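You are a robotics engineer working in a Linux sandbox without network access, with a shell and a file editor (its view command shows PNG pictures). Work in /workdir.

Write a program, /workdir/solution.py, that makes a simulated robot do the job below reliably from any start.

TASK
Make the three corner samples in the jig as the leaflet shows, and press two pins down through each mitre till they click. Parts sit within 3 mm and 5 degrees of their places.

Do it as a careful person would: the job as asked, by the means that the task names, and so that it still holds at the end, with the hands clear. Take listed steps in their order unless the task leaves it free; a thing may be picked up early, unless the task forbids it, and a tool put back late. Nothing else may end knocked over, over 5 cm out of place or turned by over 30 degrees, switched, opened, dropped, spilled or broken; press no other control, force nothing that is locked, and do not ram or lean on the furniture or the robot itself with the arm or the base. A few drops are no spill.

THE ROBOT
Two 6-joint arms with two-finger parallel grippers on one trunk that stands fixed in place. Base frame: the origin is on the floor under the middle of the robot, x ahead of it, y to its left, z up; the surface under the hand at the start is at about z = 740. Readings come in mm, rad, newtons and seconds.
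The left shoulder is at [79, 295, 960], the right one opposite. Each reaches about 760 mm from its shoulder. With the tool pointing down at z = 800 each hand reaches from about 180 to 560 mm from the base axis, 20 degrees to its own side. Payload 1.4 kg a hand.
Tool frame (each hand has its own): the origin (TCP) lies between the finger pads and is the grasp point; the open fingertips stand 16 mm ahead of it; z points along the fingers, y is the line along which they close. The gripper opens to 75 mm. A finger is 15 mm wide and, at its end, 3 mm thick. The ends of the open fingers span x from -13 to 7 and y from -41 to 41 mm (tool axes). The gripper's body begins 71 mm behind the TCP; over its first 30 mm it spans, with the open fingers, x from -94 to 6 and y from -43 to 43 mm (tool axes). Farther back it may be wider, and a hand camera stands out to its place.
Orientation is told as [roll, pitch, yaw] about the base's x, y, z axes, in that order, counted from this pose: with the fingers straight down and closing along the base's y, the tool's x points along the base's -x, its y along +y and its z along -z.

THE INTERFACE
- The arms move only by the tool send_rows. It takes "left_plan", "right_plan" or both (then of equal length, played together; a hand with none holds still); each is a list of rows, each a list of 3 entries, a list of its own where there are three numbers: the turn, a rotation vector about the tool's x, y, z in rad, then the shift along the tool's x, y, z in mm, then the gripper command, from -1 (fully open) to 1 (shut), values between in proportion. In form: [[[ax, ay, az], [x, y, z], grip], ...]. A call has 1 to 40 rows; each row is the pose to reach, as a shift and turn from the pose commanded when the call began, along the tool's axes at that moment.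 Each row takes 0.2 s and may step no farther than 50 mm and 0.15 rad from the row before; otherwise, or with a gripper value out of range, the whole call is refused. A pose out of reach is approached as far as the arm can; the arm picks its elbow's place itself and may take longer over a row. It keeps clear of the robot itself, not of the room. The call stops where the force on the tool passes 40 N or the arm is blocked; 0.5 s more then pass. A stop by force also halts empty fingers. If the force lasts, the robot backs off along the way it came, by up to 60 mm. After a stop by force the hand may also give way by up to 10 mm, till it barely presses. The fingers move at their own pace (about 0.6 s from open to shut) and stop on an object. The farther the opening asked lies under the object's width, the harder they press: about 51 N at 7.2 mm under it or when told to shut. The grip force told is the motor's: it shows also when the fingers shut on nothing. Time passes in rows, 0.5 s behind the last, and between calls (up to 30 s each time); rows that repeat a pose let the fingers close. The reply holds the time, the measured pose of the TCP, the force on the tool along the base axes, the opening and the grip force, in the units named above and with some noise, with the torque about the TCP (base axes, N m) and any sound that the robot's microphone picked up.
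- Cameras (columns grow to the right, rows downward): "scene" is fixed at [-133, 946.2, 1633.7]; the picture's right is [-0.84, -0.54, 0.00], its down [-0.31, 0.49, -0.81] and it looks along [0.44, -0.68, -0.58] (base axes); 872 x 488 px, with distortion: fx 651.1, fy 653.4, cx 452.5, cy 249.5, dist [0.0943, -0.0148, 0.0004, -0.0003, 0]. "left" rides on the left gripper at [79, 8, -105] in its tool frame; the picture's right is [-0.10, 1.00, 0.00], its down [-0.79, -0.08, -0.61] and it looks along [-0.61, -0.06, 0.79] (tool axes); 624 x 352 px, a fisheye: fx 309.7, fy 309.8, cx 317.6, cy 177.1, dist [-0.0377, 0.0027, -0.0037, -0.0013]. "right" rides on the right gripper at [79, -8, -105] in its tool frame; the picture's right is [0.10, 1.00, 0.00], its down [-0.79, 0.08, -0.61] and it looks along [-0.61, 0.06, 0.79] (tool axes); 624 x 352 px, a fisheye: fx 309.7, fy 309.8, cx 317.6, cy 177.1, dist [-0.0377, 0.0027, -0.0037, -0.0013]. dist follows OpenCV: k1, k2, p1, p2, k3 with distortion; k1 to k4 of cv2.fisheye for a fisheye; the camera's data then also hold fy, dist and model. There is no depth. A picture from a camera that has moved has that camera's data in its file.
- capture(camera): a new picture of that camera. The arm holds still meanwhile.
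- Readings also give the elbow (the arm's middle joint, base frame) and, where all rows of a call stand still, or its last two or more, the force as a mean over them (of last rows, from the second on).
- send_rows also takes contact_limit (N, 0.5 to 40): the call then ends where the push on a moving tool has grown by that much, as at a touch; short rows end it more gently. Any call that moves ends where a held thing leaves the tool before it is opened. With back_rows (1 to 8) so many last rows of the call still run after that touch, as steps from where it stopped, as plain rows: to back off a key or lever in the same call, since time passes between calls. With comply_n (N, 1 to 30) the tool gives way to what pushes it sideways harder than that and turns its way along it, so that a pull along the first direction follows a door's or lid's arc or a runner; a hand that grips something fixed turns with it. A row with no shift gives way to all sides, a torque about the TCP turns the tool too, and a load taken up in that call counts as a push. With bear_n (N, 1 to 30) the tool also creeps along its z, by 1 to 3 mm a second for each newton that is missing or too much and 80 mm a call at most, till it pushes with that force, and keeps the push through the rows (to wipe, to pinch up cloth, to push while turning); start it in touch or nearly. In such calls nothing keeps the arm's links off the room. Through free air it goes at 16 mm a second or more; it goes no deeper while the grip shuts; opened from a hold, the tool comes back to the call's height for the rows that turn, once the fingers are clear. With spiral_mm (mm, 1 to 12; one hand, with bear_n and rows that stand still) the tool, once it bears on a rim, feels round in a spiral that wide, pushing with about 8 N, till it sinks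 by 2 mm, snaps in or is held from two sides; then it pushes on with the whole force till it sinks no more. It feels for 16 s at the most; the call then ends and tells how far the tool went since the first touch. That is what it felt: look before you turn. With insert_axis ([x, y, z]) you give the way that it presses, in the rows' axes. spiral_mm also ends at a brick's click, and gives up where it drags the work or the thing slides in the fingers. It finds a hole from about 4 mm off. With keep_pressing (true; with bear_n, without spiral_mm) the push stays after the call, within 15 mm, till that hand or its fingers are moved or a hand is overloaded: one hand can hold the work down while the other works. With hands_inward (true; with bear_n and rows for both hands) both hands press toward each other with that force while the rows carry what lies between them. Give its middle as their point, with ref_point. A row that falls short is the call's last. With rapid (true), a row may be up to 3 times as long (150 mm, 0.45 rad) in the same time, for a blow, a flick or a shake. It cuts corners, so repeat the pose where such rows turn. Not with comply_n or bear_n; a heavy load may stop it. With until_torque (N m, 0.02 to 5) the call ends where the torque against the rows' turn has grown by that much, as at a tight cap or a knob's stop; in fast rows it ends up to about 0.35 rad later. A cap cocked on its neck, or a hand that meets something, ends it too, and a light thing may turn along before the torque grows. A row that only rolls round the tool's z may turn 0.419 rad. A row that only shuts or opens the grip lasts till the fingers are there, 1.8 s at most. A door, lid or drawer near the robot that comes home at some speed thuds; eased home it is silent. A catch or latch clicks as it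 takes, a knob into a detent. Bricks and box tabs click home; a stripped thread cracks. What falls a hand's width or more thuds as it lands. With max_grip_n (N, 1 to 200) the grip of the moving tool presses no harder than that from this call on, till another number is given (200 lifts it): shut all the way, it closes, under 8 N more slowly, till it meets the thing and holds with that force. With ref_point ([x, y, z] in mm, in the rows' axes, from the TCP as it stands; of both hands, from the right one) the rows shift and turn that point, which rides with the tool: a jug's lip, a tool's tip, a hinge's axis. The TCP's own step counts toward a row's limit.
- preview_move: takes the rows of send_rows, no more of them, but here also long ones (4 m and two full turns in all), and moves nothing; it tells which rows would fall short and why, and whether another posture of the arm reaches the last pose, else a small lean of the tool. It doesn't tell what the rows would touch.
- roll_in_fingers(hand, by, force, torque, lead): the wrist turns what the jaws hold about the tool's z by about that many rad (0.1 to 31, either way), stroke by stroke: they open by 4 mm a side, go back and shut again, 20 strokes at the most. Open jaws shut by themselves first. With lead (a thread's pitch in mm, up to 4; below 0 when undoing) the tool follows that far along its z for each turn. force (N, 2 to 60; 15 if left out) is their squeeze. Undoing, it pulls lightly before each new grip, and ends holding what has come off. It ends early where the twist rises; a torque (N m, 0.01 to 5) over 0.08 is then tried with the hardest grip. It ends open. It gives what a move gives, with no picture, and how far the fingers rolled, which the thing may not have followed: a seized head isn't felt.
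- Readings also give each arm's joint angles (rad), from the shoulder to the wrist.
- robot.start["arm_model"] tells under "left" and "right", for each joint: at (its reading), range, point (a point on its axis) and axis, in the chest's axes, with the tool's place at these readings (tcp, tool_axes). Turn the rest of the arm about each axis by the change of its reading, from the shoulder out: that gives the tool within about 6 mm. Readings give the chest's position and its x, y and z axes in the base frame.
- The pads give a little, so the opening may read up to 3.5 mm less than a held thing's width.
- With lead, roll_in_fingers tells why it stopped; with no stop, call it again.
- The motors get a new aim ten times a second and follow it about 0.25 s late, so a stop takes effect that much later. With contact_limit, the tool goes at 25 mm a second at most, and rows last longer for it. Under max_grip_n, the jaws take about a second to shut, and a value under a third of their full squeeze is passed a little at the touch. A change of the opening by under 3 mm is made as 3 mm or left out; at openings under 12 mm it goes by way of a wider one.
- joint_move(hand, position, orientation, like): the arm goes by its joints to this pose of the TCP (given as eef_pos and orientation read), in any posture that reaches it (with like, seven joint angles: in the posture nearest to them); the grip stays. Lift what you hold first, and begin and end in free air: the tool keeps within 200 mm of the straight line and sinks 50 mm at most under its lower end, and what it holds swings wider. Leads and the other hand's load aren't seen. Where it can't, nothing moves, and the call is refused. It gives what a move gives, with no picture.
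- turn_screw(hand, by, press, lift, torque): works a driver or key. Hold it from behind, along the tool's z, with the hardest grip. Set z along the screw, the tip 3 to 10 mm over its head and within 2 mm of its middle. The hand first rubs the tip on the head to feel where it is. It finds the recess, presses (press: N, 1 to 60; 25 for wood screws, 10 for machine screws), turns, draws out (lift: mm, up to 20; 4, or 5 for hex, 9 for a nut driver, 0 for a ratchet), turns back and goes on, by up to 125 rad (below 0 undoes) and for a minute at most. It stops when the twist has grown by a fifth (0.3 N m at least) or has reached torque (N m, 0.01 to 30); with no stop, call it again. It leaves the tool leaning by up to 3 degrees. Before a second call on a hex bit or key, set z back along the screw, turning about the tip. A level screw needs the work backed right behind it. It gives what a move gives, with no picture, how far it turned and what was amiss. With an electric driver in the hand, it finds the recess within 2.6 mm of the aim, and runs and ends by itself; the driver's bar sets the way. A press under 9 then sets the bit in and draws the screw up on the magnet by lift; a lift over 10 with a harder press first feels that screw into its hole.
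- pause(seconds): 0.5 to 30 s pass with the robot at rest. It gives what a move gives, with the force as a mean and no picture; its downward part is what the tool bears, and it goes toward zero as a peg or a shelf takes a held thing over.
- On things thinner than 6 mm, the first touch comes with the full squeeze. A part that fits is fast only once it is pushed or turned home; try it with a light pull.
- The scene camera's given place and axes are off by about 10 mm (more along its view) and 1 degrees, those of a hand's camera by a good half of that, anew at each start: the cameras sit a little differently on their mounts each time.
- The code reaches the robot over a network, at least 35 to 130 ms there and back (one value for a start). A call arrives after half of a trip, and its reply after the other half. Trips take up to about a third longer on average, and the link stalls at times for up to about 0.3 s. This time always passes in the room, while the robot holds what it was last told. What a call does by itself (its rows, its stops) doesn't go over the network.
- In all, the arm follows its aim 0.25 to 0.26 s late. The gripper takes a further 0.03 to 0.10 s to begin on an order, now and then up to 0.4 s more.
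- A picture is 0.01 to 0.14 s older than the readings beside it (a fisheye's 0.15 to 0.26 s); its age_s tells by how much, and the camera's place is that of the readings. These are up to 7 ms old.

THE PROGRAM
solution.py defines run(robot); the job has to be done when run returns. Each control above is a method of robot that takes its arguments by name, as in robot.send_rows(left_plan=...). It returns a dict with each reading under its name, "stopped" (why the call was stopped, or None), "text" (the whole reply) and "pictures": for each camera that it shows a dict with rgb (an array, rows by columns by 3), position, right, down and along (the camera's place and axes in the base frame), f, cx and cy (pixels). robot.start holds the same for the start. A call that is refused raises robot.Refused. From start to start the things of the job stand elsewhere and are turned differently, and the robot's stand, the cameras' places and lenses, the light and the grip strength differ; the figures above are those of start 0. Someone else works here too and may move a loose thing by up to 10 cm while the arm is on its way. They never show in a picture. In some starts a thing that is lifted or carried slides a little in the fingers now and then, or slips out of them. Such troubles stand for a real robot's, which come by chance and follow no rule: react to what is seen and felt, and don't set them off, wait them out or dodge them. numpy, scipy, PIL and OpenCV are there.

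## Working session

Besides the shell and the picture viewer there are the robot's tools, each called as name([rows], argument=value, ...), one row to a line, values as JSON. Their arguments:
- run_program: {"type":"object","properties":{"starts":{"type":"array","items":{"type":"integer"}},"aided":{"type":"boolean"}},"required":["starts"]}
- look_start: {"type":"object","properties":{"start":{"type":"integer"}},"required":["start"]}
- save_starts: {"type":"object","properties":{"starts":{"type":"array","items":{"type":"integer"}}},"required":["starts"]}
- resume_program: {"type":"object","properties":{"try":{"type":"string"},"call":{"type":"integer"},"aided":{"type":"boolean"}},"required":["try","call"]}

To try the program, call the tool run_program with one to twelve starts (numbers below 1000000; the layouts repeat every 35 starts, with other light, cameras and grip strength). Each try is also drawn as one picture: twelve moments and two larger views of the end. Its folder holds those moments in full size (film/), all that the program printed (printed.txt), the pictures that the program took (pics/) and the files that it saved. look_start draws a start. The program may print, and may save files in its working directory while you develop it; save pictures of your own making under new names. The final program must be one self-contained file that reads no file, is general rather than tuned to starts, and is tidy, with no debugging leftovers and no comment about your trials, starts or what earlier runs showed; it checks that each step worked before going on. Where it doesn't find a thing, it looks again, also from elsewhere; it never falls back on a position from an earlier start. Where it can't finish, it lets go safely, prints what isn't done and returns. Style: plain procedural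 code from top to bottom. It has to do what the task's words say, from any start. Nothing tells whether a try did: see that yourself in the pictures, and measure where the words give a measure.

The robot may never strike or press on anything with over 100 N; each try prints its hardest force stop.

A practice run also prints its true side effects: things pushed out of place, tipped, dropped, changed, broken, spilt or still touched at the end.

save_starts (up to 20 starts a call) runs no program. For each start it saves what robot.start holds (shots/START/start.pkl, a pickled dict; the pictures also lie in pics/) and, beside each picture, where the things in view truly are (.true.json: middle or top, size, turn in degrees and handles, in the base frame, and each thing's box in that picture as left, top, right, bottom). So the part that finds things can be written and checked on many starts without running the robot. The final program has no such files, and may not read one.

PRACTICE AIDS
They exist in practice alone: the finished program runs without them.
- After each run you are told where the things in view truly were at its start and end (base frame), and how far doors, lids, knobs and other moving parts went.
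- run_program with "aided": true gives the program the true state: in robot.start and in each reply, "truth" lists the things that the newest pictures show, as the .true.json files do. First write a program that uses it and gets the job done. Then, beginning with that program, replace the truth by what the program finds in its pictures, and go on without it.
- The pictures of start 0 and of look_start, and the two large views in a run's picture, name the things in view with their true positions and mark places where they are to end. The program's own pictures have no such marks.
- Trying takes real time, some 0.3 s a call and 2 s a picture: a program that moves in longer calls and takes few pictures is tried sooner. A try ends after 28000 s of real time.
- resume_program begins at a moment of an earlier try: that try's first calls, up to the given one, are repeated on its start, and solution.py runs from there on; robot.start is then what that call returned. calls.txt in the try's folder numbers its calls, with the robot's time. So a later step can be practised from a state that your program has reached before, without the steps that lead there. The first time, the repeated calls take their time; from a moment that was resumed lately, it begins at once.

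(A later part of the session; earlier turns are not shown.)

```bash
cd /workdir; cat src/e_plan.py
```

```text
# ---------------------------------------------------------------- keeping clear of things

def missing_legs():
    return [leg for leg in S['legs'] if leg['pose'] is None and all(S[hand]['holds'] is not leg for hand in HANDS)]


def solids_of(items):
    corners = np.vstack([apply(T, body['corners']) for body, T in items])
    return {'planes': np.vstack([body['planes'][:, np.arange(8) % body['planes'].shape[1]] @ inv(T) for body, T in items]),
            'low': corners.min(1), 'high': corners.max(1), 'frame': np.vstack([apply(T, body['frame']) for body, T in items])}


def obstacles(without=None):
    """All that stands in the room, in one set of solids."""
    items = [(S['board body'], EYE), (S['jig body'], S['jig']), (S['room body'], EYE), (S['shelf body'], inv(S['board']))]
    items += [(leg['body'], leg['pose']) for leg in S['legs'] if leg['pose'] is not None and leg is not without]
    items += [(S['pin body'], shift(top)) for top in S['pins'] if top is not None]
    return solids_of(items + [(S['unseen body'], EYE)] * S['seeking'])


def clearance(world, items, far=10.0):
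    """The least distance between the items and the world's solids, up to far."""
    least = far
    for body, T in items:
        points = apply(T, body['frame'])
        low, high = points.min(0) - far, points.max(0) + far
        near = ((world['high'] > low) & (world['low'] < high)).all(1)
        if near.any():
            others = world['frame'][world['frame'][:, 2] > low[2]]
            others = others[((others > low) & (others < high)).all(1)]
            least = min(least, depths(world['planes'][near], points).min(),
                        depths(body['planes'], apply(inv(T), others)).min(initial=far))
    return least


def hand_solids(T, gap):
    return hand_items(T, gap)[:2] + [(S['housing body'], T)]


def arm_clearance(world, hand, q):
    joints = apply(inv(S['board']), chain(hand, q)[1])
    return depths(world['planes'], np.vstack([np.linspace(joints[2], joints[3], 5), joints[4]])).min() - 50


def raised(hand, q, height):
    """Joint angles with the tool so much higher, and as much nearer as that takes."""
    T = forward(hand, q)
    inward = unit([60 - T[0, 3], 300 * SIDE[hand] - T[1, 3], 0])
    for pull in range(0, 200, 15):
        higher = inverse(hand, shift(height * UP + pull * inward) @ T)
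        if joint_margins(higher).min() > 0.02:
            return higher
    return q - [0, height / 450, 0, 0, 0, 0]


def route(hand, goal):
    """Joint angles from here to the goal, low but clear of all that is known."""
    arm, world = S[hand], obstacles()

    def room(q):
        T = tool_at(hand, q)
        held = [(arm['holds']['body'], T @ arm['grasp'])] if arm['holds'] else []
        return min(clearance(world, hand_solids(T, arm['gap']) + held, 30), arm_clearance(world, hand, q))

    ends = [(forward(hand, q)[:3, 3], room(q)) for q in (arm['q'], goal)]
    best = -np.inf, None
    for rise, fall in sorted(grid(*[[0, 40, 90, 160]] * 2).tolist(), key=sum):
        corners = [arm['q'], raised(hand, arm['q'], rise), raised(hand, goal, fall), goal]
        path = [q for a, b in zip(corners, corners[1:]) for q in between(hand, a, b, 22, 0.12)]
        spare = np.inf
        for q in path:
            place = forward(hand, q)[:3, 3]
            spare = min(spare, room(q) - min([28] + [0.7 * free - 1 + 0.12 * norm(place - end) for end, free in ends]))
            if spare < min(best[0], 0):
                break
        if spare > best[0]:
            best = spare, path
        if spare >= 0:
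            break
    return best[1]


# ---------------------------------------------------------------- choosing grasps

PAD = np.array([0.5, 0.0, 11.0])  # the point of the pads that is set on a leg
BACK_OFF = shift((0, 0, -45))
MOVE_COST = 3.0


def leg_grasps(kind):
    """Tool poses in a leg's frame, with the width that is gripped and a cost."""
    thick, wide, long = np.eye(3)[LEG_AXES[kind]]
    spots = [(thick, wide, w * wide + a * long, 17.8, 0.15 * (w > 5) + (a / 70) ** 2)
             for w in (10, 2) for a in range(-40, 31, 10) if a < 26 + w]
    spots += [(wide, thick, t * thick + a * long, 29.8, 0.3 + (a / 70) ** 2) for t in (-2, 2) for a in (-35, -20, -5, 10)]
    corners = S['leg body'][kind, 'red']['corners'].reshape(-1, 3)
    grasps = []
    for closing, other, spot, width, cost in spots:
        for angle in np.radians(np.arange(0, 360, 10)):
            z = np.cos(angle) * long + np.sin(angle) * other
            if ((corners - spot) @ z).min() > -56:
                for y in (closing, -closing):
                    R = np.column_stack([np.cross(y, z), y, z])
                    grasps.append((pose(R, spot - R @ PAD), width, cost))
    return dict(zip(('pose', 'width', 'cost'), map(np.array, zip(*grasps))))


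def posture_cost(q):
    """Grows as the arm stretches out, the wrist rolls aside or a joint nears its stop."""
    tight = np.maximum(0.35 - joint_margins(q), 0) / 0.25
    return (tight ** 2).sum(-1) + np.maximum(1.15 - q[..., 2], 0) ** 2 * 1.5 + 0.4 * (q[..., 4] - np.pi / 2) ** 2


def tools_at(place, grasps):
    """The tool's poses for grasps of a leg at a place; a skew turns each about its pads."""
    T = place['pose'] @ grasps
    pads = T[..., :3, :3] @ PAD + T[..., :3, 3]
    T[..., :3, :3] = place.get('skew', np.eye(3)) @ T[..., :3, :3]
    T[..., :3, 3] = pads - T[..., :3, :3] @ PAD
    return T


def rough_costs(place, grasps):
    """For each hand and grasp at a place: a cost by lean and posture, endless where it clearly cannot be had."""
    T = tools_at(place, grasps['pose'])
    costs = np.full((2, len(T)), np.inf, np.float32)
    lowest = (T[:, 2, :3] @ S['housing body']['corners'][:, :8].reshape(-1, 3).T).min(1) + T[:, 2, 3]
    tips = T[:, 2, 3] + 16 * T[:, 2, 2] - 6 * np.abs(T[:, 2, 0]) - np.abs(T[:, 2, 1]) * (grasps['width'] / 2 + 5)
    usable = np.nonzero((T[:, 2, 2] < 0.05) & (np.abs(T[:, 2, 1]) < 0.8) & (np.minimum(lowest, tips) > place['floor']))[0]
    lean = np.arccos(np.clip(-T[usable, 2, 2], -1, 1))
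    for k, hand in enumerate(HANDS):
        q = inverse(hand, S[hand]['stand'] @ T[usable])
        cost = place['cost'] + grasps['cost'][usable] + 0.7 * lean ** 2 + posture_cost(q) + 0.25
        costs[k, usable] = np.where(joint_margins(q).min(1) > -0.05, cost, np.inf)
    return costs.ravel()


def true_cost(world, place, hand, T, width, least=1.0):
    """What posture and nearness to things add at this tool pose; endless if the tool cannot come, grip and go."""
    way = [joints_for(hand, shift(step) @ T) for step in place['way']] + [joints_for(hand, T @ BACK_OFF)]
    q = joints_for(hand, T)
    if q is None or any(other is None for other in way) or arm_clearance(world, hand, q) < 0:
        return np.inf
    opening = width + place['spread']
    poses = [(T @ shift((0, 0, -back)), opening) for back in (0, 15, 30, 45)] + [(T, width)]
    free = 10.0
    for tool, gap in poses + [(shift(step) @ T, width) for step in place['way']]:
        free = min(free, clearance(world, hand_solids(tool, gap)))
        if free < least:
            return np.inf
    return max(map(posture_cost, way + [q])) - posture_cost(inverse(hand, S[hand]['stand'] @ T)) + (max(7 - free, 0) / 5) ** 2


def seat_places(leg):
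    """Ways to leave a leg in its seat. An upright slides down the rest of its pocket by itself. Where the arm is too
    short to hold a lying leg level, that is set askew on the near edge of its channel and tipped in."""
    if leg['kind'] == 'upright':
        return [{'pose': shift(lift * UP) @ seat(leg), 'cost': 0.05 * (lift - 20), 'spread': 9, 'floor': POCKET_RIM,
                 'way': [(0, 3, 52 - lift), (-40, 8, 58 - lift)], 'seat': True} for lift in (20, 26, 31)]
    places = []
    for tilt, extra in grid(np.radians([0, 3, 5.5, 8, 11, 14, 17, 20, 24, 28]), [0, 2]):
        x = -min(17 * tilt, 1.7) * (tilt > 0.06)
        lift = extra if x == 0 else 4.7 - 1.07 * x + extra / 2
        places.append({'pose': seat(leg) @ pose(rot_y(-tilt), (x, 0, lift)), 'cost': 12 * tilt + 0.2 * extra, 'spread': 9, 'tilt': tilt,
                       'floor': CHANNEL_RIM, 'way': [(0, 1.5, 21 - lift), (-30, 1.5, 27 - lift)], 'seat': True})
    return places


def start_place(leg):
    lift = 50 if leg['kind'] == 'upright' and norm((leg['pose'] - seat(leg))[:2, 3]) < 10 else 25
    return {'pose': leg['pose'], 'cost': 0.0, 'spread': 14, 'floor': -9, 'way': [(0, 0, lift)]}


def odd_start(leg, world, itself, hand, seed, width, change):
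    """A start with the seed grasp changed by: two shifts and a turn between the pads, two skews and a spread.

    Its room tells by how many mm the hand can come, grip and go, counting nearness to a joint's stop as a lack of it.
    """
    grasp = seed @ shift((change[0], 0, change[1])) @ turned_about(PAD, (0, change[2], 0))
    skew = (leg['pose'] @ grasp)[:3, :3] @ (change[3], 0, change[4])
    place = dict(start_place(leg), skew=rot_vec(skew), spread=change[5], hand=hand, grasp=grasp, width=width)
    T, (t, w, a) = tools_at(place, grasp), apply(grasp, PAD)[LEG_AXES[leg['kind']]]
    inside = min(a + 44, 30 + w - a, 12 - w, w + 2) if width < 20 else min(a + 44, 14 - a, 4 - abs(t))
    way = np.array([joints_toward(hand, tool) for tool in (T, T @ BACK_OFF, shift(place['way'][0]) @ T)])
    room = min(3, 40 * joint_margins(way).min() - 1.6, arm_clearance(world, hand, way[0]) + 10, 3 + 2 * inside, 3 + 40 * (0.6 - norm(skew)))
    for back in (0, 12, 26, 45):
        solids = hand_solids(T @ shift((0, 0, -back)), width + place['spread'])
        room = min(room, clearance(world, solids, 3), clearance(itself, solids, 5) - 2)
    room = min(room, clearance(world, hand_solids(shift(place['way'][0]) @ T, width), 3))
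    return dict(place, room=room, cost=2 + 10 * skew @ skew + 2 * (3 - room) + posture_cost(way[0]))


def odd_starts(leg, world):
    """Starts for a leg that no ordinary grasp reaches. Jaws that come askew straighten it as they shut."""
    grasps, itself, random = S['grasps'][leg['kind']], solids_of([(leg['body'], leg['pose'])]), np.random.default_rng(0)
    seeds = []
    for skew in np.vstack([(0, 0), random.uniform(-0.5, 0.5, (60, 2))]):
        turns = Rotation.from_rotvec((leg['pose'] @ grasps['pose'])[:, :3, :3] @ (skew[0], 0, skew[1])).as_matrix()
        costs = rough_costs(dict(start_place(leg), skew=turns, floor=-14), grasps)
        for column in np.nonzero(np.isfinite(costs))[0]:
            seeds.append((costs[column] + 8 * skew @ skew + random.exponential(4), *divmod(column, len(turns)), skew))
    brood = []
    for _, k, g, skew in sorted(seeds, key=lambda seed: seed[0])[:400]:
        seed, change = (HANDS[k], grasps['pose'][g], grasps['width'][g]), np.r_[0, 0, 0, skew, 10 + 25 * norm(skew)]
        brood.append((odd_start(leg, world, itself, *seed, change), seed, change))
    starts = []
    for start, seed, change in sorted(brood, key=lambda member: member[0]['cost'])[:6]:
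        for spread in np.geomspace(1, 0.2, 120):
            changed = change + spread * random.normal(size=6) * [3, 3, 0.08, 0.08, 0.08, 4] * (random.random(6) < 0.5)
            other = odd_start(leg, world, itself, *seed, changed)
            if other['cost'] < start['cost']:
                start, change = other, changed
        starts.append(start)
    note('  odd', len(seeds), [(s['hand'][0], s['width'], round(s['room'], 1), round(norm(vec_of(s['skew'])), 2), round(s['spread'])) for s in starts])
    return [start for start in starts if start['room'] > -0.5]


def resting_places(leg, world, R):
    """Free places on the board where the leg can be set down to be gripped anew: on its square end, or as it lies."""
    standing = np.eye(3) if leg['kind'] == 'upright' else rot_x(np.pi / 2)
    up = max([way * np.eye(3)[k] for k in LEG_AXES[leg['kind']][:2] for way in (1, -1)], key=lambda side: R[2] @ side)
    level = rot_vec(unit(np.cross(R @ up, UP)) * np.arccos(np.clip(R[2] @ up, -1, 1))) @ R
    places = []
    for R in [standing] + [level] * int(R[2] @ up > 0.5):
        height = -(leg['body']['frame'] @ R[2]).min()
        for x, y in np.vstack([grid([-120], np.arange(-240, 241, 60)), grid([-30, 50], [-245, 240])]):
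            for yaw in np.radians(np.arange(0, 360, 30)):
                T = pose(rot_z(yaw) @ R, (x, y, height))
                if clearance(world, [(leg['body'], shift((0, 0, 8)) @ T)], 8) > 7:
                    places.append({'pose': T, 'cost': 0.0, 'spread': 14, 'floor': 0, 'way': [(0, 0, 25)]})
    return places


def cheapest_moves(costs, starts, goals):
    """The cheapest chain of (place, grasp, next place) from the first rows of costs to the next ones, by way of the rest."""
    ahead = np.full(len(costs), np.inf, np.float32)
    ahead[starts:starts + goals] = 0
    layers = []
    for _ in range(1 if len(costs) == starts + goals else 4):
        carry = costs + ahead[:, None]
        total = costs + carry.min(0) + MOVE_COST
        layers.append((carry, total))
        ahead = total.min(1)
        first = ahead[:starts].copy()
        ahead[:starts], ahead[starts:starts + goals] = np.inf, 0
        if first.min() < MOVE_COST * (len(layers) + 1) + 2:
            break
    place, moves = first.argmin(), []
    for carry, total in layers[::-1]:
        if not starts <= place < starts + goals:
            grasp = total[place].argmin()
            moves.append((place, grasp, carry[:, grasp].argmin()))
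            place = moves[-1][2]
    return first.min(), moves


def plan_from(leg, world, starts, rests):
    """The first of the cheapest moves from one of the starts to the seat, by way of the rests. None if none get there."""
    seats, odd = seat_places(leg), [start for start in starts if 'grasp' in start]
    grasps = S['grasps'][leg['kind']]
    grasps = {'pose': np.array([start['grasp'] for start in odd] + list(grasps['pose'])),
              'width': np.r_[[start['width'] for start in odd], grasps['width']], 'cost': np.r_[[0] * len(odd), grasps['cost']]}
    places, count = starts + seats + rests, len(grasps['cost'])
    costs = np.array([rough_costs(place, grasps) for place in places])
    for k, start in enumerate(odd):
        costs[k] = np.where(np.arange(2 * count) == HANDS.index(start['hand']) * count + k, start['cost'], np.inf)
    columns = np.nonzero(np.isfinite(costs).sum(0) > 1)[0]
    costs, checked = costs[:, columns], set()
    while len(columns):
        total, moves = cheapest_moves(costs, len(starts), len(seats))
        unchecked = {(place, column) for a, column, b in moves for place in (a, b) if place >= len(odd)} - checked
        if total == np.inf:
            break
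        if not unchecked:
            k, g = divmod(columns[moves[0][1]], count)
            return {'hand': HANDS[k], 'grasp': grasps['pose'][g], 'width': grasps['width'][g], 'from': places[moves[0][0]],
                    'to': places[moves[0][2]], 'cost': total, 'moves': len(moves)}
        for place, column in unchecked:
            k, g = divmod(columns[column], count)
            T = tools_at(places[place], grasps['pose'][g])
            costs[place, column] += true_cost(world, places[place], HANDS[k], T, grasps['width'][g]) - 0.25
        checked |= unchecked
    return None


def plan_move(leg):
    """The next move that brings the leg toward its seat: hand, grasp, width, from where and to where. None if none does."""
    world = obstacles(leg)
    move = plan_from(leg, world, [start_place(leg)], [])
    if move and move['cost'] < 2 * MOVE_COST + 2.5:
        return move
    rests = resting_places(leg, world, leg['pose'][:3, :3])
    move = plan_from(leg, world, [start_place(leg)], rests)
    if move is None:
        starts = odd_starts(leg, world)
        move = plan_from(leg, world, starts, rests) if starts else None
    return move


def destination(hand, wanted):
    """The wanted place if the leg, as it now sits in the fingers, can be put there; else the best other one, if any."""
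    arm, leg, world = S[hand], S[hand]['holds'], obstacles()
    grasp = {'pose': inv(arm['grasp'])[None], 'width': np.array([arm['width']]), 'cost': np.zeros(1)}

    def cost(place):
        return true_cost(world, place, hand, place['pose'] @ grasp['pose'][0], arm['width'], -1.5)

    if wanted and cost(wanted) < np.inf:
        return wanted
    note('  other destination')
    places = seat_places(leg) * bool(wanted and 'seat' in wanted)
    places += [dict(place, cost=20.0) for place in resting_places(leg, world, (tool_now(hand) @ arm['grasp'])[:3, :3])]
    rough = [rough_costs(place, grasp)[HANDS.index(hand)] for place in places]
    return next((places[k] for k in np.argsort(rough) if rough[k] < np.inf and cost(places[k]) < np.inf), None)


# ---------------------------------------------------------------- getting about

def travel(hand, q):
    """Goes to joint angles on a way that is clear of things. After a stop, the arm first regains its bearings."""
    arm = S[hand]
    if arm['stopped']:
        follow(hand, between(hand, arm['q'], raised(hand, arm['q'], 60), 20))
        rest(hand)
    went = follow(hand, route(hand, q))
    rest(hand)
    return went


def move_to(hand, T):
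    q = joints_for(hand, T)
    return q is not None and travel(hand, q)


def slide_to(hand, T, step=10.0):
    path = line(hand, T, step)
    return path is not None and follow(hand, path)


def rise(hand):
    """Takes the hand up over the highest leg, while one is sought and might stand anywhere."""
    low = 150 - tool_now(hand)[2, 3]
    if low > 15 and S['seeking']:
        follow(hand, between(hand, S[hand]['q'], raised(hand, S[hand]['q'], low), 20))


def parked(hand):
    return inverse(hand, tool_pose((250, 430 * SIDE[hand], 1020), 0.5 * SIDE[hand]))


def park(hand):
    if np.abs(parked(hand) - S[hand]['q']).max() > 0.1:
        rise(hand)
        travel(hand, parked(hand))
```

```bash
cd /workdir; cat src/h_pins.py src/i_run.py
```

```text
# ---------------------------------------------------------------- seeing the pins

def summit(scores):
    """The place of the highest score, to a fraction of a cell, and that score."""
    i, j = np.array(np.unravel_index(scores[1:-1, 1:-1].argmax(), np.array(scores.shape) - 2)) + 1
    trios = scores[i - 1:i + 2, j], scores[i, j - 1:j + 2]
    return np.array([i, j]) + [np.clip((a - c) / min(a - 2 * b + c, -1e-6) / 2, -0.5, 0.5) for a, b, c in trios], scores[i, j]


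def tip_scores(picture, centre, along):
    """How well a thin bar that runs along a direction ends at each half pixel about centre."""
    v, u = np.meshgrid(np.arange(-24, 24.1, 0.5), np.arange(-18, 18.1, 0.5), indexing='ij')
    uv = centre + v[..., None] * along + u[..., None] * [along[1], -along[0]]
    patch = sample(picture['soft'], uv)
    stands_out = norm((patch - median_filter(patch, (1, 23, 1))) @ (np.eye(3) * 2 - 1 / 3))
    material = cast(seen_from(picture['pose'], world_items()) + picture['own'], pixel_rays(picture, uv.reshape(-1, 2)))[2]
    seen = cv2.erode((material == MATERIAL['blue']).reshape(u.shape).astype(np.uint8), np.ones((5, 13), np.uint8)) * 1.0
    v, u = np.meshgrid(np.arange(-9, 9.1, 0.5), np.arange(-4.5, 4.6, 0.5), indexing='ij')
    bar, flanks = np.exp(-(u / 1.5) ** 2), (np.abs(u) > 2.4) * 1.0
    end, shaft, beyond, beside = [correlate(stands_out * seen, w) / (correlate(seen, w) + 0.1 * w.sum()) for w in (
        bar * (v < 0) * (v > -3.1), bar * (v < 0), bar * (v > 0) * (v < 3.1), flanks * (v < 3))]
    scores = np.minimum(end, 1.3 * shaft) - beyond + 0.5 * (np.minimum(shaft, 1.3 * end) - 2 * beside)
    return (scores * cv2.erode(seen, np.ones((9, 1), np.uint8)))[20:-20, 18:-18]


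def correct_tip(pin, rates, miss, noise):
    """Takes a measurement into what is known of a held pin's tip."""
    gain = pin['doubt'] @ rates.T @ np.linalg.inv(rates @ pin['doubt'] @ rates.T + noise ** 2 * np.eye(len(miss)))
    pin['tip'], pin['doubt'] = pin['tip'] + gain @ miss, pin['doubt'] - gain @ rates @ pin['doubt']


def loosen_tip(pin, across, along):
    shank = np.outer(*[unit(pin['tip'] - pin['head'])] * 2)
    pin['doubt'] = pin['doubt'] + across ** 2 * (np.eye(3) - shank) + along ** 2 * shank


def see_tip(hand, pin, picture):
    """Measures the held pin's tip against the blue of the board. Tells whether it was seen."""
    view = inv(S[hand]['mount'])
    end = pin['tip'] - 1.0 * unit(pin['tip'] - pin['head'])  # the very point is too thin to show
    centre, head = project(picture, apply(view, [end, pin['head']]))
    along = unit(centre - head)
    rates = np.array([along, [along[1], -along[0]]]) @ (project(picture, apply(view, end + 0.01 * np.eye(3))) - centre).T / 0.01
    place, score = summit(tip_scores(picture, centre, along))
    note('    tip', DEV['n'], place / 2 - [14, 9], '%.0f' % score)
    if score > 10:
        correct_tip(pin, rates, place / 2 - [14, 9], 0.3)
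    return score > 10


def see_hole(picture, name, pin):
    """Measures a hole in a sample's top, unless the hand or the pin hides it."""
    view, hole = inv(picture['pose']), S['holes'][name]
    shank = project(picture, apply(view @ picture['tool'], np.linspace(pin['head'], pin['tip'], 20)))
    hidden = cast(picture['own'], unit(apply(view, hole + grid([-2.5, 2.5], [-2.5, 2.5], [0]))))[1].max() >= 0
    if hidden or norm(shank - project(picture, apply(view, hole))).min() < 6.5:
        return
    patch = sample(picture['soft'], project(picture, apply(view, hole + grid(*[np.arange(-4, 4.1, 0.25)] * 2, [0]))))
    odd = (norm(patch - np.median(patch, 0)) / norm(np.median(patch, 0))).reshape(33, 33)
    place, strength = summit((cv2.GaussianBlur(odd, (0, 0), 2.5) - cv2.GaussianBlur(odd, (0, 0), 7))[8:-8, 8:-8])
    if strength > 0.06 and np.abs(place - 8).max() < 7.4:
        S['holes'][name] = hole + np.r_[place * 0.25 - 2, 0] * min(strength / 0.2, 0.85)
    note('    hole', DEV['n'], place * 0.25 - 2, '%.2f' % strength, (S['holes'][name] - [JIG_X, STATION_Y[name[0]] + HOLES_Y[name[1]], 0])[:2])


# ---------------------------------------------------------------- handling the pins

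HEAD_IN_HAND = np.array([1.5, 0.0, 11.5])
SHOULDER = np.eye(6)[1]
PIN_SEARCH = [(0, 0), (0, 0), (-1.3, 0), (1.3, 0), (0, 1.2), (0, -1.2), (0, 0), (-2.4, 0), (-1.2, 1.2), (-1.2, -1.2),
              (1.2, 1.2), (1.2, -1.2), (2.4, 0), (0, 0)]
PRESS_SEARCH = [0, 0, -1, 0, -2, 1, -1, 0]


def pin_yaw(world, hand, head, pitch, heights):
    """The least cost, and its yaw, for a pitched tool that has a pin's head at these heights over a place."""
    towards, best = head - apply(inv(S['board']), (60, 300 * SIDE[hand], 0)), (np.inf, 0.0)
    for turn in (0, 0.3, -0.3, 0.6, -0.6, 1.0, -1.0):
        yaw = np.arctan2(towards[1], towards[0]) + turn
        T = tool_pose(head, yaw, pitch) @ shift(-HEAD_IN_HAND)
        way = [joints_for(hand, shift(height * UP) @ T) for height in heights]
        if any(q is None for q in way):
            continue
        cost = 0.3 * turn ** 2 + 0.3 * yaw ** 2 + max(map(posture_cost, way))
        if cost < best[0] and clearance(world, hand_solids(shift(min(heights) * UP) @ T, 12)) > 0.5:
            best = cost, yaw
    return best


def plan_pin(k, name):
    """The hand and its pitch for a pin and a hole, with its yaw at each of them. None if no hand reaches both."""
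    world, least, plan = obstacles(), np.inf, None
    for pitch in np.arange(0, 1.01, 0.1):
        lean_cost = 4 * pitch ** 2 + 20 * max(pitch - 0.6, 0) ** 2
        for hand in HANDS if lean_cost < least else ():
            cost, yaw = pin_yaw(world, hand, S['holes'][name] + PIN_LENGTH * UP, pitch, (-14, 16))
            pick_cost, pick_yaw = pin_yaw(world, hand, S['pins'][k], pitch, (0, 30))
            if lean_cost + cost + 0.4 * pick_cost < least:
                least, plan = lean_cost + cost + 0.4 * pick_cost, (hand, pitch, pick_yaw, yaw)
    return plan


def holds_pin(hand):
    return 1.0 < S[hand]['gap'] < 5


def take_pin(hand, k, yaw, pitch):
    """Draws a pin from the strip by its head. Gives what is known of it in the tool's frame, or None."""
    top = S['pins'][k]
    T = tool_pose(top, yaw, pitch) @ shift(-HEAD_IN_HAND)
    for lower in (0, 1, 2):
        S[hand]['opening'] = 14.0
        move_to(hand, shift(30 * UP) @ T)
        look(hand)
        slide_to(hand, T)
        for _ in range(2):
            settle(hand, shift(-lower * UP) @ T, HEAD_IN_HAND, (0.8, 0.8, 0.02), 6)
            tool = look(hand)['tool']
        head, tip = apply(inv(tool), [top, top - PIN_LENGTH * UP]) * [1, 0, 1]
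        set_gap(hand, 0.0)
        if not holds_pin(hand):
            set_gap(hand, 14.0)
        slide_to(hand, shift(22 * UP) @ T, 5)
        note('  take', k, 'gap', S[hand]['gap'], apply(inv(tool), top))
        if holds_pin(hand):
            S['pins'][k], pin = None, {'head': head, 'tip': tip, 'doubt': np.zeros((3, 3))}
            loosen_tip(pin, 1.5, 0.4)
            return pin
    return None


def inspect_pin(hand, pin, R, y):
    """Holds the pin before the blue between the strip and the jig, with the tool turned to R, and measures its tip."""
    ray = R @ unit(pin['tip'] - S[hand]['mount'][:3, 3])
    for distance in (85, 110):
        tip = np.array([-8, y + 50 * ray[1], 0]) - distance * ray
        if move_to(hand, pose(R, tip) @ shift(-pin['tip'])) and holds_pin(hand) and see_tip(hand, pin, look(hand)):
            return


def upright_turn(hand, pin, name, yaw, pitch):
    """The tool's turn that stands the held pin upright over its hole, as nearly as the arm allows."""
    shank = pin['tip'] - pin['head']
    for more in np.linspace(np.clip(np.arctan2(shank[0], shank[2]) - pitch, -0.35, 0.35), 0, 4):
        R = tool_pose(UP, yaw, pitch + more)[:3, :3]
        if all(joints_for(hand, pose(R, S['holes'][name] + height * UP) @ shift(-pin['head'])) is not None for height in (7, 41)):
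            break
    return R


def shoulder_fall(hand, point):
    """The way that a point of the tool rises with the shoulder, for each mm of height, and the mm that it sinks per rad."""
    rate = board_jacobian(hand, point)[:3, 1]
    return rate / rate[2], -rate[2]


def aim_over(hand, point, R, name, aside, pin=None):
    """Holds a point of the tool where the shoulder alone will bring it down on a hole. Gives its height, or None."""
    for attempt in range(10):
        picture = look(hand)
        if pin and not holds_pin(hand):
            break
        if pin:
            see_hole(picture, name, pin)
        place, slope = apply(picture['tool'], point), shoulder_fall(hand, point)[0]
        miss = S['holes'][name] + aside + 4.5 * slope - place
        across = (miss - slope * miss[2])[:2]
        if norm(across) < 0.4 + 0.08 * attempt and abs(miss[2]) < 2.5:
            note('   aimed', attempt, DEV['n'], across, aside, pin_truth(name))
            return place[2] - SAMPLE_TOP
        settle(hand, pose(R, apply(tool_now(hand), point) + miss) @ shift(-point), point, (0.35, 1.8, 0.06), 5, slope)
        rest(hand)
    note('   aimed X', DEV['n'], [0, 0])
    return None


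def dip(hand, point, depth):
    """Lowers a point of the tool softly, by the shoulder alone."""
    start = S[hand]['q'] + friction_lead(hand, SHOULDER)
    parts = np.linspace(0, depth, int(depth / 1.5) + 2)
    send(hand, [start + SHOULDER * part / shoulder_fall(hand, point)[1] for part in parts])


def seen_over(hand, point, name):
    """Where a point of the pushing tool is seen, counted from a hole."""
    return apply(look(hand, True)['tool'], point) - S['holes'][name]


def land(hand, point, name, height, level):
    """Lowers a point of the tool from a height till it rests, or is well under a level. Gives where it is seen then."""
    for _ in range(3):
        dip(hand, point, 4 + np.clip(height - level, 0, 9))
        place = seen_over(hand, point, name)
        note('   dip', DEV['n'], place, S[hand]['force'], pin_truth(name))
        if place[2] < level - 4 or place[2] > height - 0.8:
            break
        height = place[2]
    return place


def sink_pin(hand, pin, name, R):
    """Leads the pin on through the mitre with a light push, swaying it where it catches. Tells whether it sticks halfway
    down; a pin that has folded aside lets the fingers come lower than that."""
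    T, head = pose(R, S['holes'][name]) @ shift(-pin['head']), seen_over(hand, pin['head'], name)
    for turn in range(18):
        if head[2] < 13.5 or head[2] > 20.5 and turn > 3 or not holds_pin(hand):
            break
        circle = [rot_z(2.1 * (turn + part)) @ (min(0.3 + 0.3 * turn, 3), 0, head[2] - 2) for part in (0.5, 1)]
        follow(hand, [joints_toward(hand, shift(place) @ T) for place in circle],
               leading(hand, pin['head'], -(1 if head[2] > 20.5 else 2.5) * UP))
        head = seen_over(hand, pin['head'], name)
        note('   sink', turn, head, S[hand]['force'], pin_truth(name))
    return 9.3 < head[2] < 13.5 and holds_pin(hand)


def enter_hole(hand, pin, name, R, aside):
    """Brings the held pin halfway down its hole. Tells whether it got there; if not, it is lifted out again."""
    move_to(hand, pose(R, S['holes'][name] + 16 * UP) @ shift(-pin['tip']))
    height = aim_over(hand, pin['tip'], R, name, aside, pin)
    if height is not None and -9.5 < land(hand, pin['tip'], name, height, 0)[2] < -1.3 and sink_pin(hand, pin, name, R):
        return True
    tool = look(hand, True)['tool']
    depth = SAMPLE_TOP - apply(tool, pin['tip'])[2]
    if abs(depth) < 1.3:
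        correct_tip(pin, tool[2:3, :3], np.array([depth]), 0.4)
    loosen_tip(pin, 0.8 + 0.3 * max(depth, 0), 0.1 + 0.15 * min(abs(depth), 4))
    ease(hand)
    slide_to(hand, shift((max(depth, 0) + 10) * UP) @ tool_now(hand), 3)
    return False


def push_down(hand, point, name, lowest, most):
    """Pushes harder and harder with a point of the tool, till it clicks or is as low as it can get. Gives its height."""
    arm, lead, start = S[hand], leading(hand, point, -UP), tool_now(hand)
    q, top = joints_toward(hand, shift(-2 * UP) @ start), apply(start, point)[2] - SAMPLE_TOP
    for force in range(4, most + 1, 4):
        went = send(hand, between(hand, arm['aim'], q + lead * force, 6) + [q + lead * force])
        height = seen_over(hand, point, name)[2]
        note('   push', force, apply(DEV['T'], point) - S['holes'][name], arm['force'], arm['gap'], pin_truth(name), extra())
        if S['clicked'] or height < lowest or not went:
            break
    if went:
        send(hand, between(hand, arm['aim'], joints_toward(hand, shift((height - top) * UP) @ start), 20))
    ease(hand)
    return height


def press_pin(hand, name, height, R, aside):
    """Presses a pin that stands so high with the lowest edge of the shut fingertips, if that comes down on its head."""
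    edge = np.array([np.clip(0.3 - 16 * R[2, 0], 0, 6), 0, 16])
    slide_to(hand, pose(R, S['holes'][name] + (height + 12) * UP) @ shift(-edge))
    set_gap(hand, 0.0)
    rest(hand)
    start = aim_over(hand, edge, R, name, aside + height * UP)
    if start is not None and norm((land(hand, edge, name, start, height) - aside)[:2]) < 2:
        push_down(hand, edge, name, 0.6, 24)
    ease(hand)


def drive_pin(hand, pin, name, R, yaw, pitch):
    """Pushes an entered pin down by its head as far as the fingers let it, and presses it home. Tells whether it clicked."""
    ease(hand)
    T = pose(R, S['holes'][name] + seen_over(hand, pin['head'], name)[2] * UP) @ shift(-pin['head'])
    settle(hand, T, pin['head'], (0.6, 2, 0.05), 4)
    height = max(push_down(hand, pin['head'], name, 7.5, 16), 6)
    note('   after', DEV['n'], height, pin_truth(name))
    set_gap(hand, 12.0)
    for aside in PRESS_SEARCH:
        slide_to(hand, shift(8 * UP) @ tool_now(hand))
        if S['clicked']:
            break
        press_pin(hand, name, height, tool_pose(UP, yaw, pitch)[:3, :3], rot_z(yaw) @ (aside, 0, 0))
        note('   pressed', DEV['n'], S['clicked'], pin_truth(name))
    slide_to(hand, shift(14 * UP) @ tool_now(hand))
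    return S['clicked']


def lay_down_pin(hand, pin, R, y):
    """Lets go of a pin just over the board."""
    move_to(hand, pose(R, (-20, y, 25)) @ shift(-pin['tip']))
    slide_to(hand, pose(R, (-20, y, 1)) @ shift(-pin['tip']))
    set_gap(hand, 14.0)
    back_off(hand)


def set_pin(k, name):
    """Brings a pin from the strip through a hole. Tells whether it clicked home."""
    plan = plan_pin(k, name)
    note('pin', name, plan and (plan[0], np.round(plan[1:], 2)), 't %.0f' % S['reply']['clock'], DEV.update(hole=name) or '')
    if plan is None:
        return False
    hand, pitch, pick_yaw, yaw = plan
    park(OTHER[hand])
    pin, S['clicked'], taken = take_pin(hand, k, pick_yaw, pitch), False, tool_pose(UP, pick_yaw, pitch)[:3, :3]
    for aside in PIN_SEARCH if pin else ():
        inspect_pin(hand, pin, taken, PIN_PLACES[k][1])
        if not holds_pin(hand):
            note('  PIN LOST', extra())
            return False
        R = upright_turn(hand, pin, name, yaw, pitch)
        if enter_hole(hand, pin, name, R, rot_z(yaw) @ (*aside, 0)):
            return drive_pin(hand, pin, name, R, yaw, pitch)
    if pin:
        lay_down_pin(hand, pin, taken, PIN_PLACES[k][1])
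    return False


# ---------------------------------------------------------------- the job

def station_legs(colour):
    return [leg for leg in S['legs'] if leg['colour'] == colour]


def do_job():
    """The leaflet's steps: the uprights, the lying legs, the outer pins and the inner pins."""
    survey()
    for kind in LEG_AXES:
        for colour in 2 * LEG_COLOURS:
            upright, lying = station_legs(colour)
            leg = upright if kind == 'upright' else lying
            if not leg['seated'] and (leg is upright or upright['seated']):
                seat_leg(leg)
    from_left = sorted(S['holes'], key=lambda name: -S['holes'][name][1])
    for name in S['holes']:
        if all(leg['seated'] for leg in station_legs(name[0])) and set_pin(from_left.index(name), name):
            S['pinned'].append(name)


def run(robot):
    begin(robot)
    do_job()
    for hand in HANDS:
        park(hand)
    undone = [f"the {leg['colour']} {leg['kind']} leg is not in the jig" for leg in S['legs'] if not leg['seated']]
    undone += [f"the {colour} sample's {('outer', 'inner')[k]} pin is not home" for colour, k in S['holes']
               if (colour, k) not in S['pinned']]
    print('Not done: ' + '; '.join(undone) + '.' if undone else 'All three samples are made and pinned.')
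```

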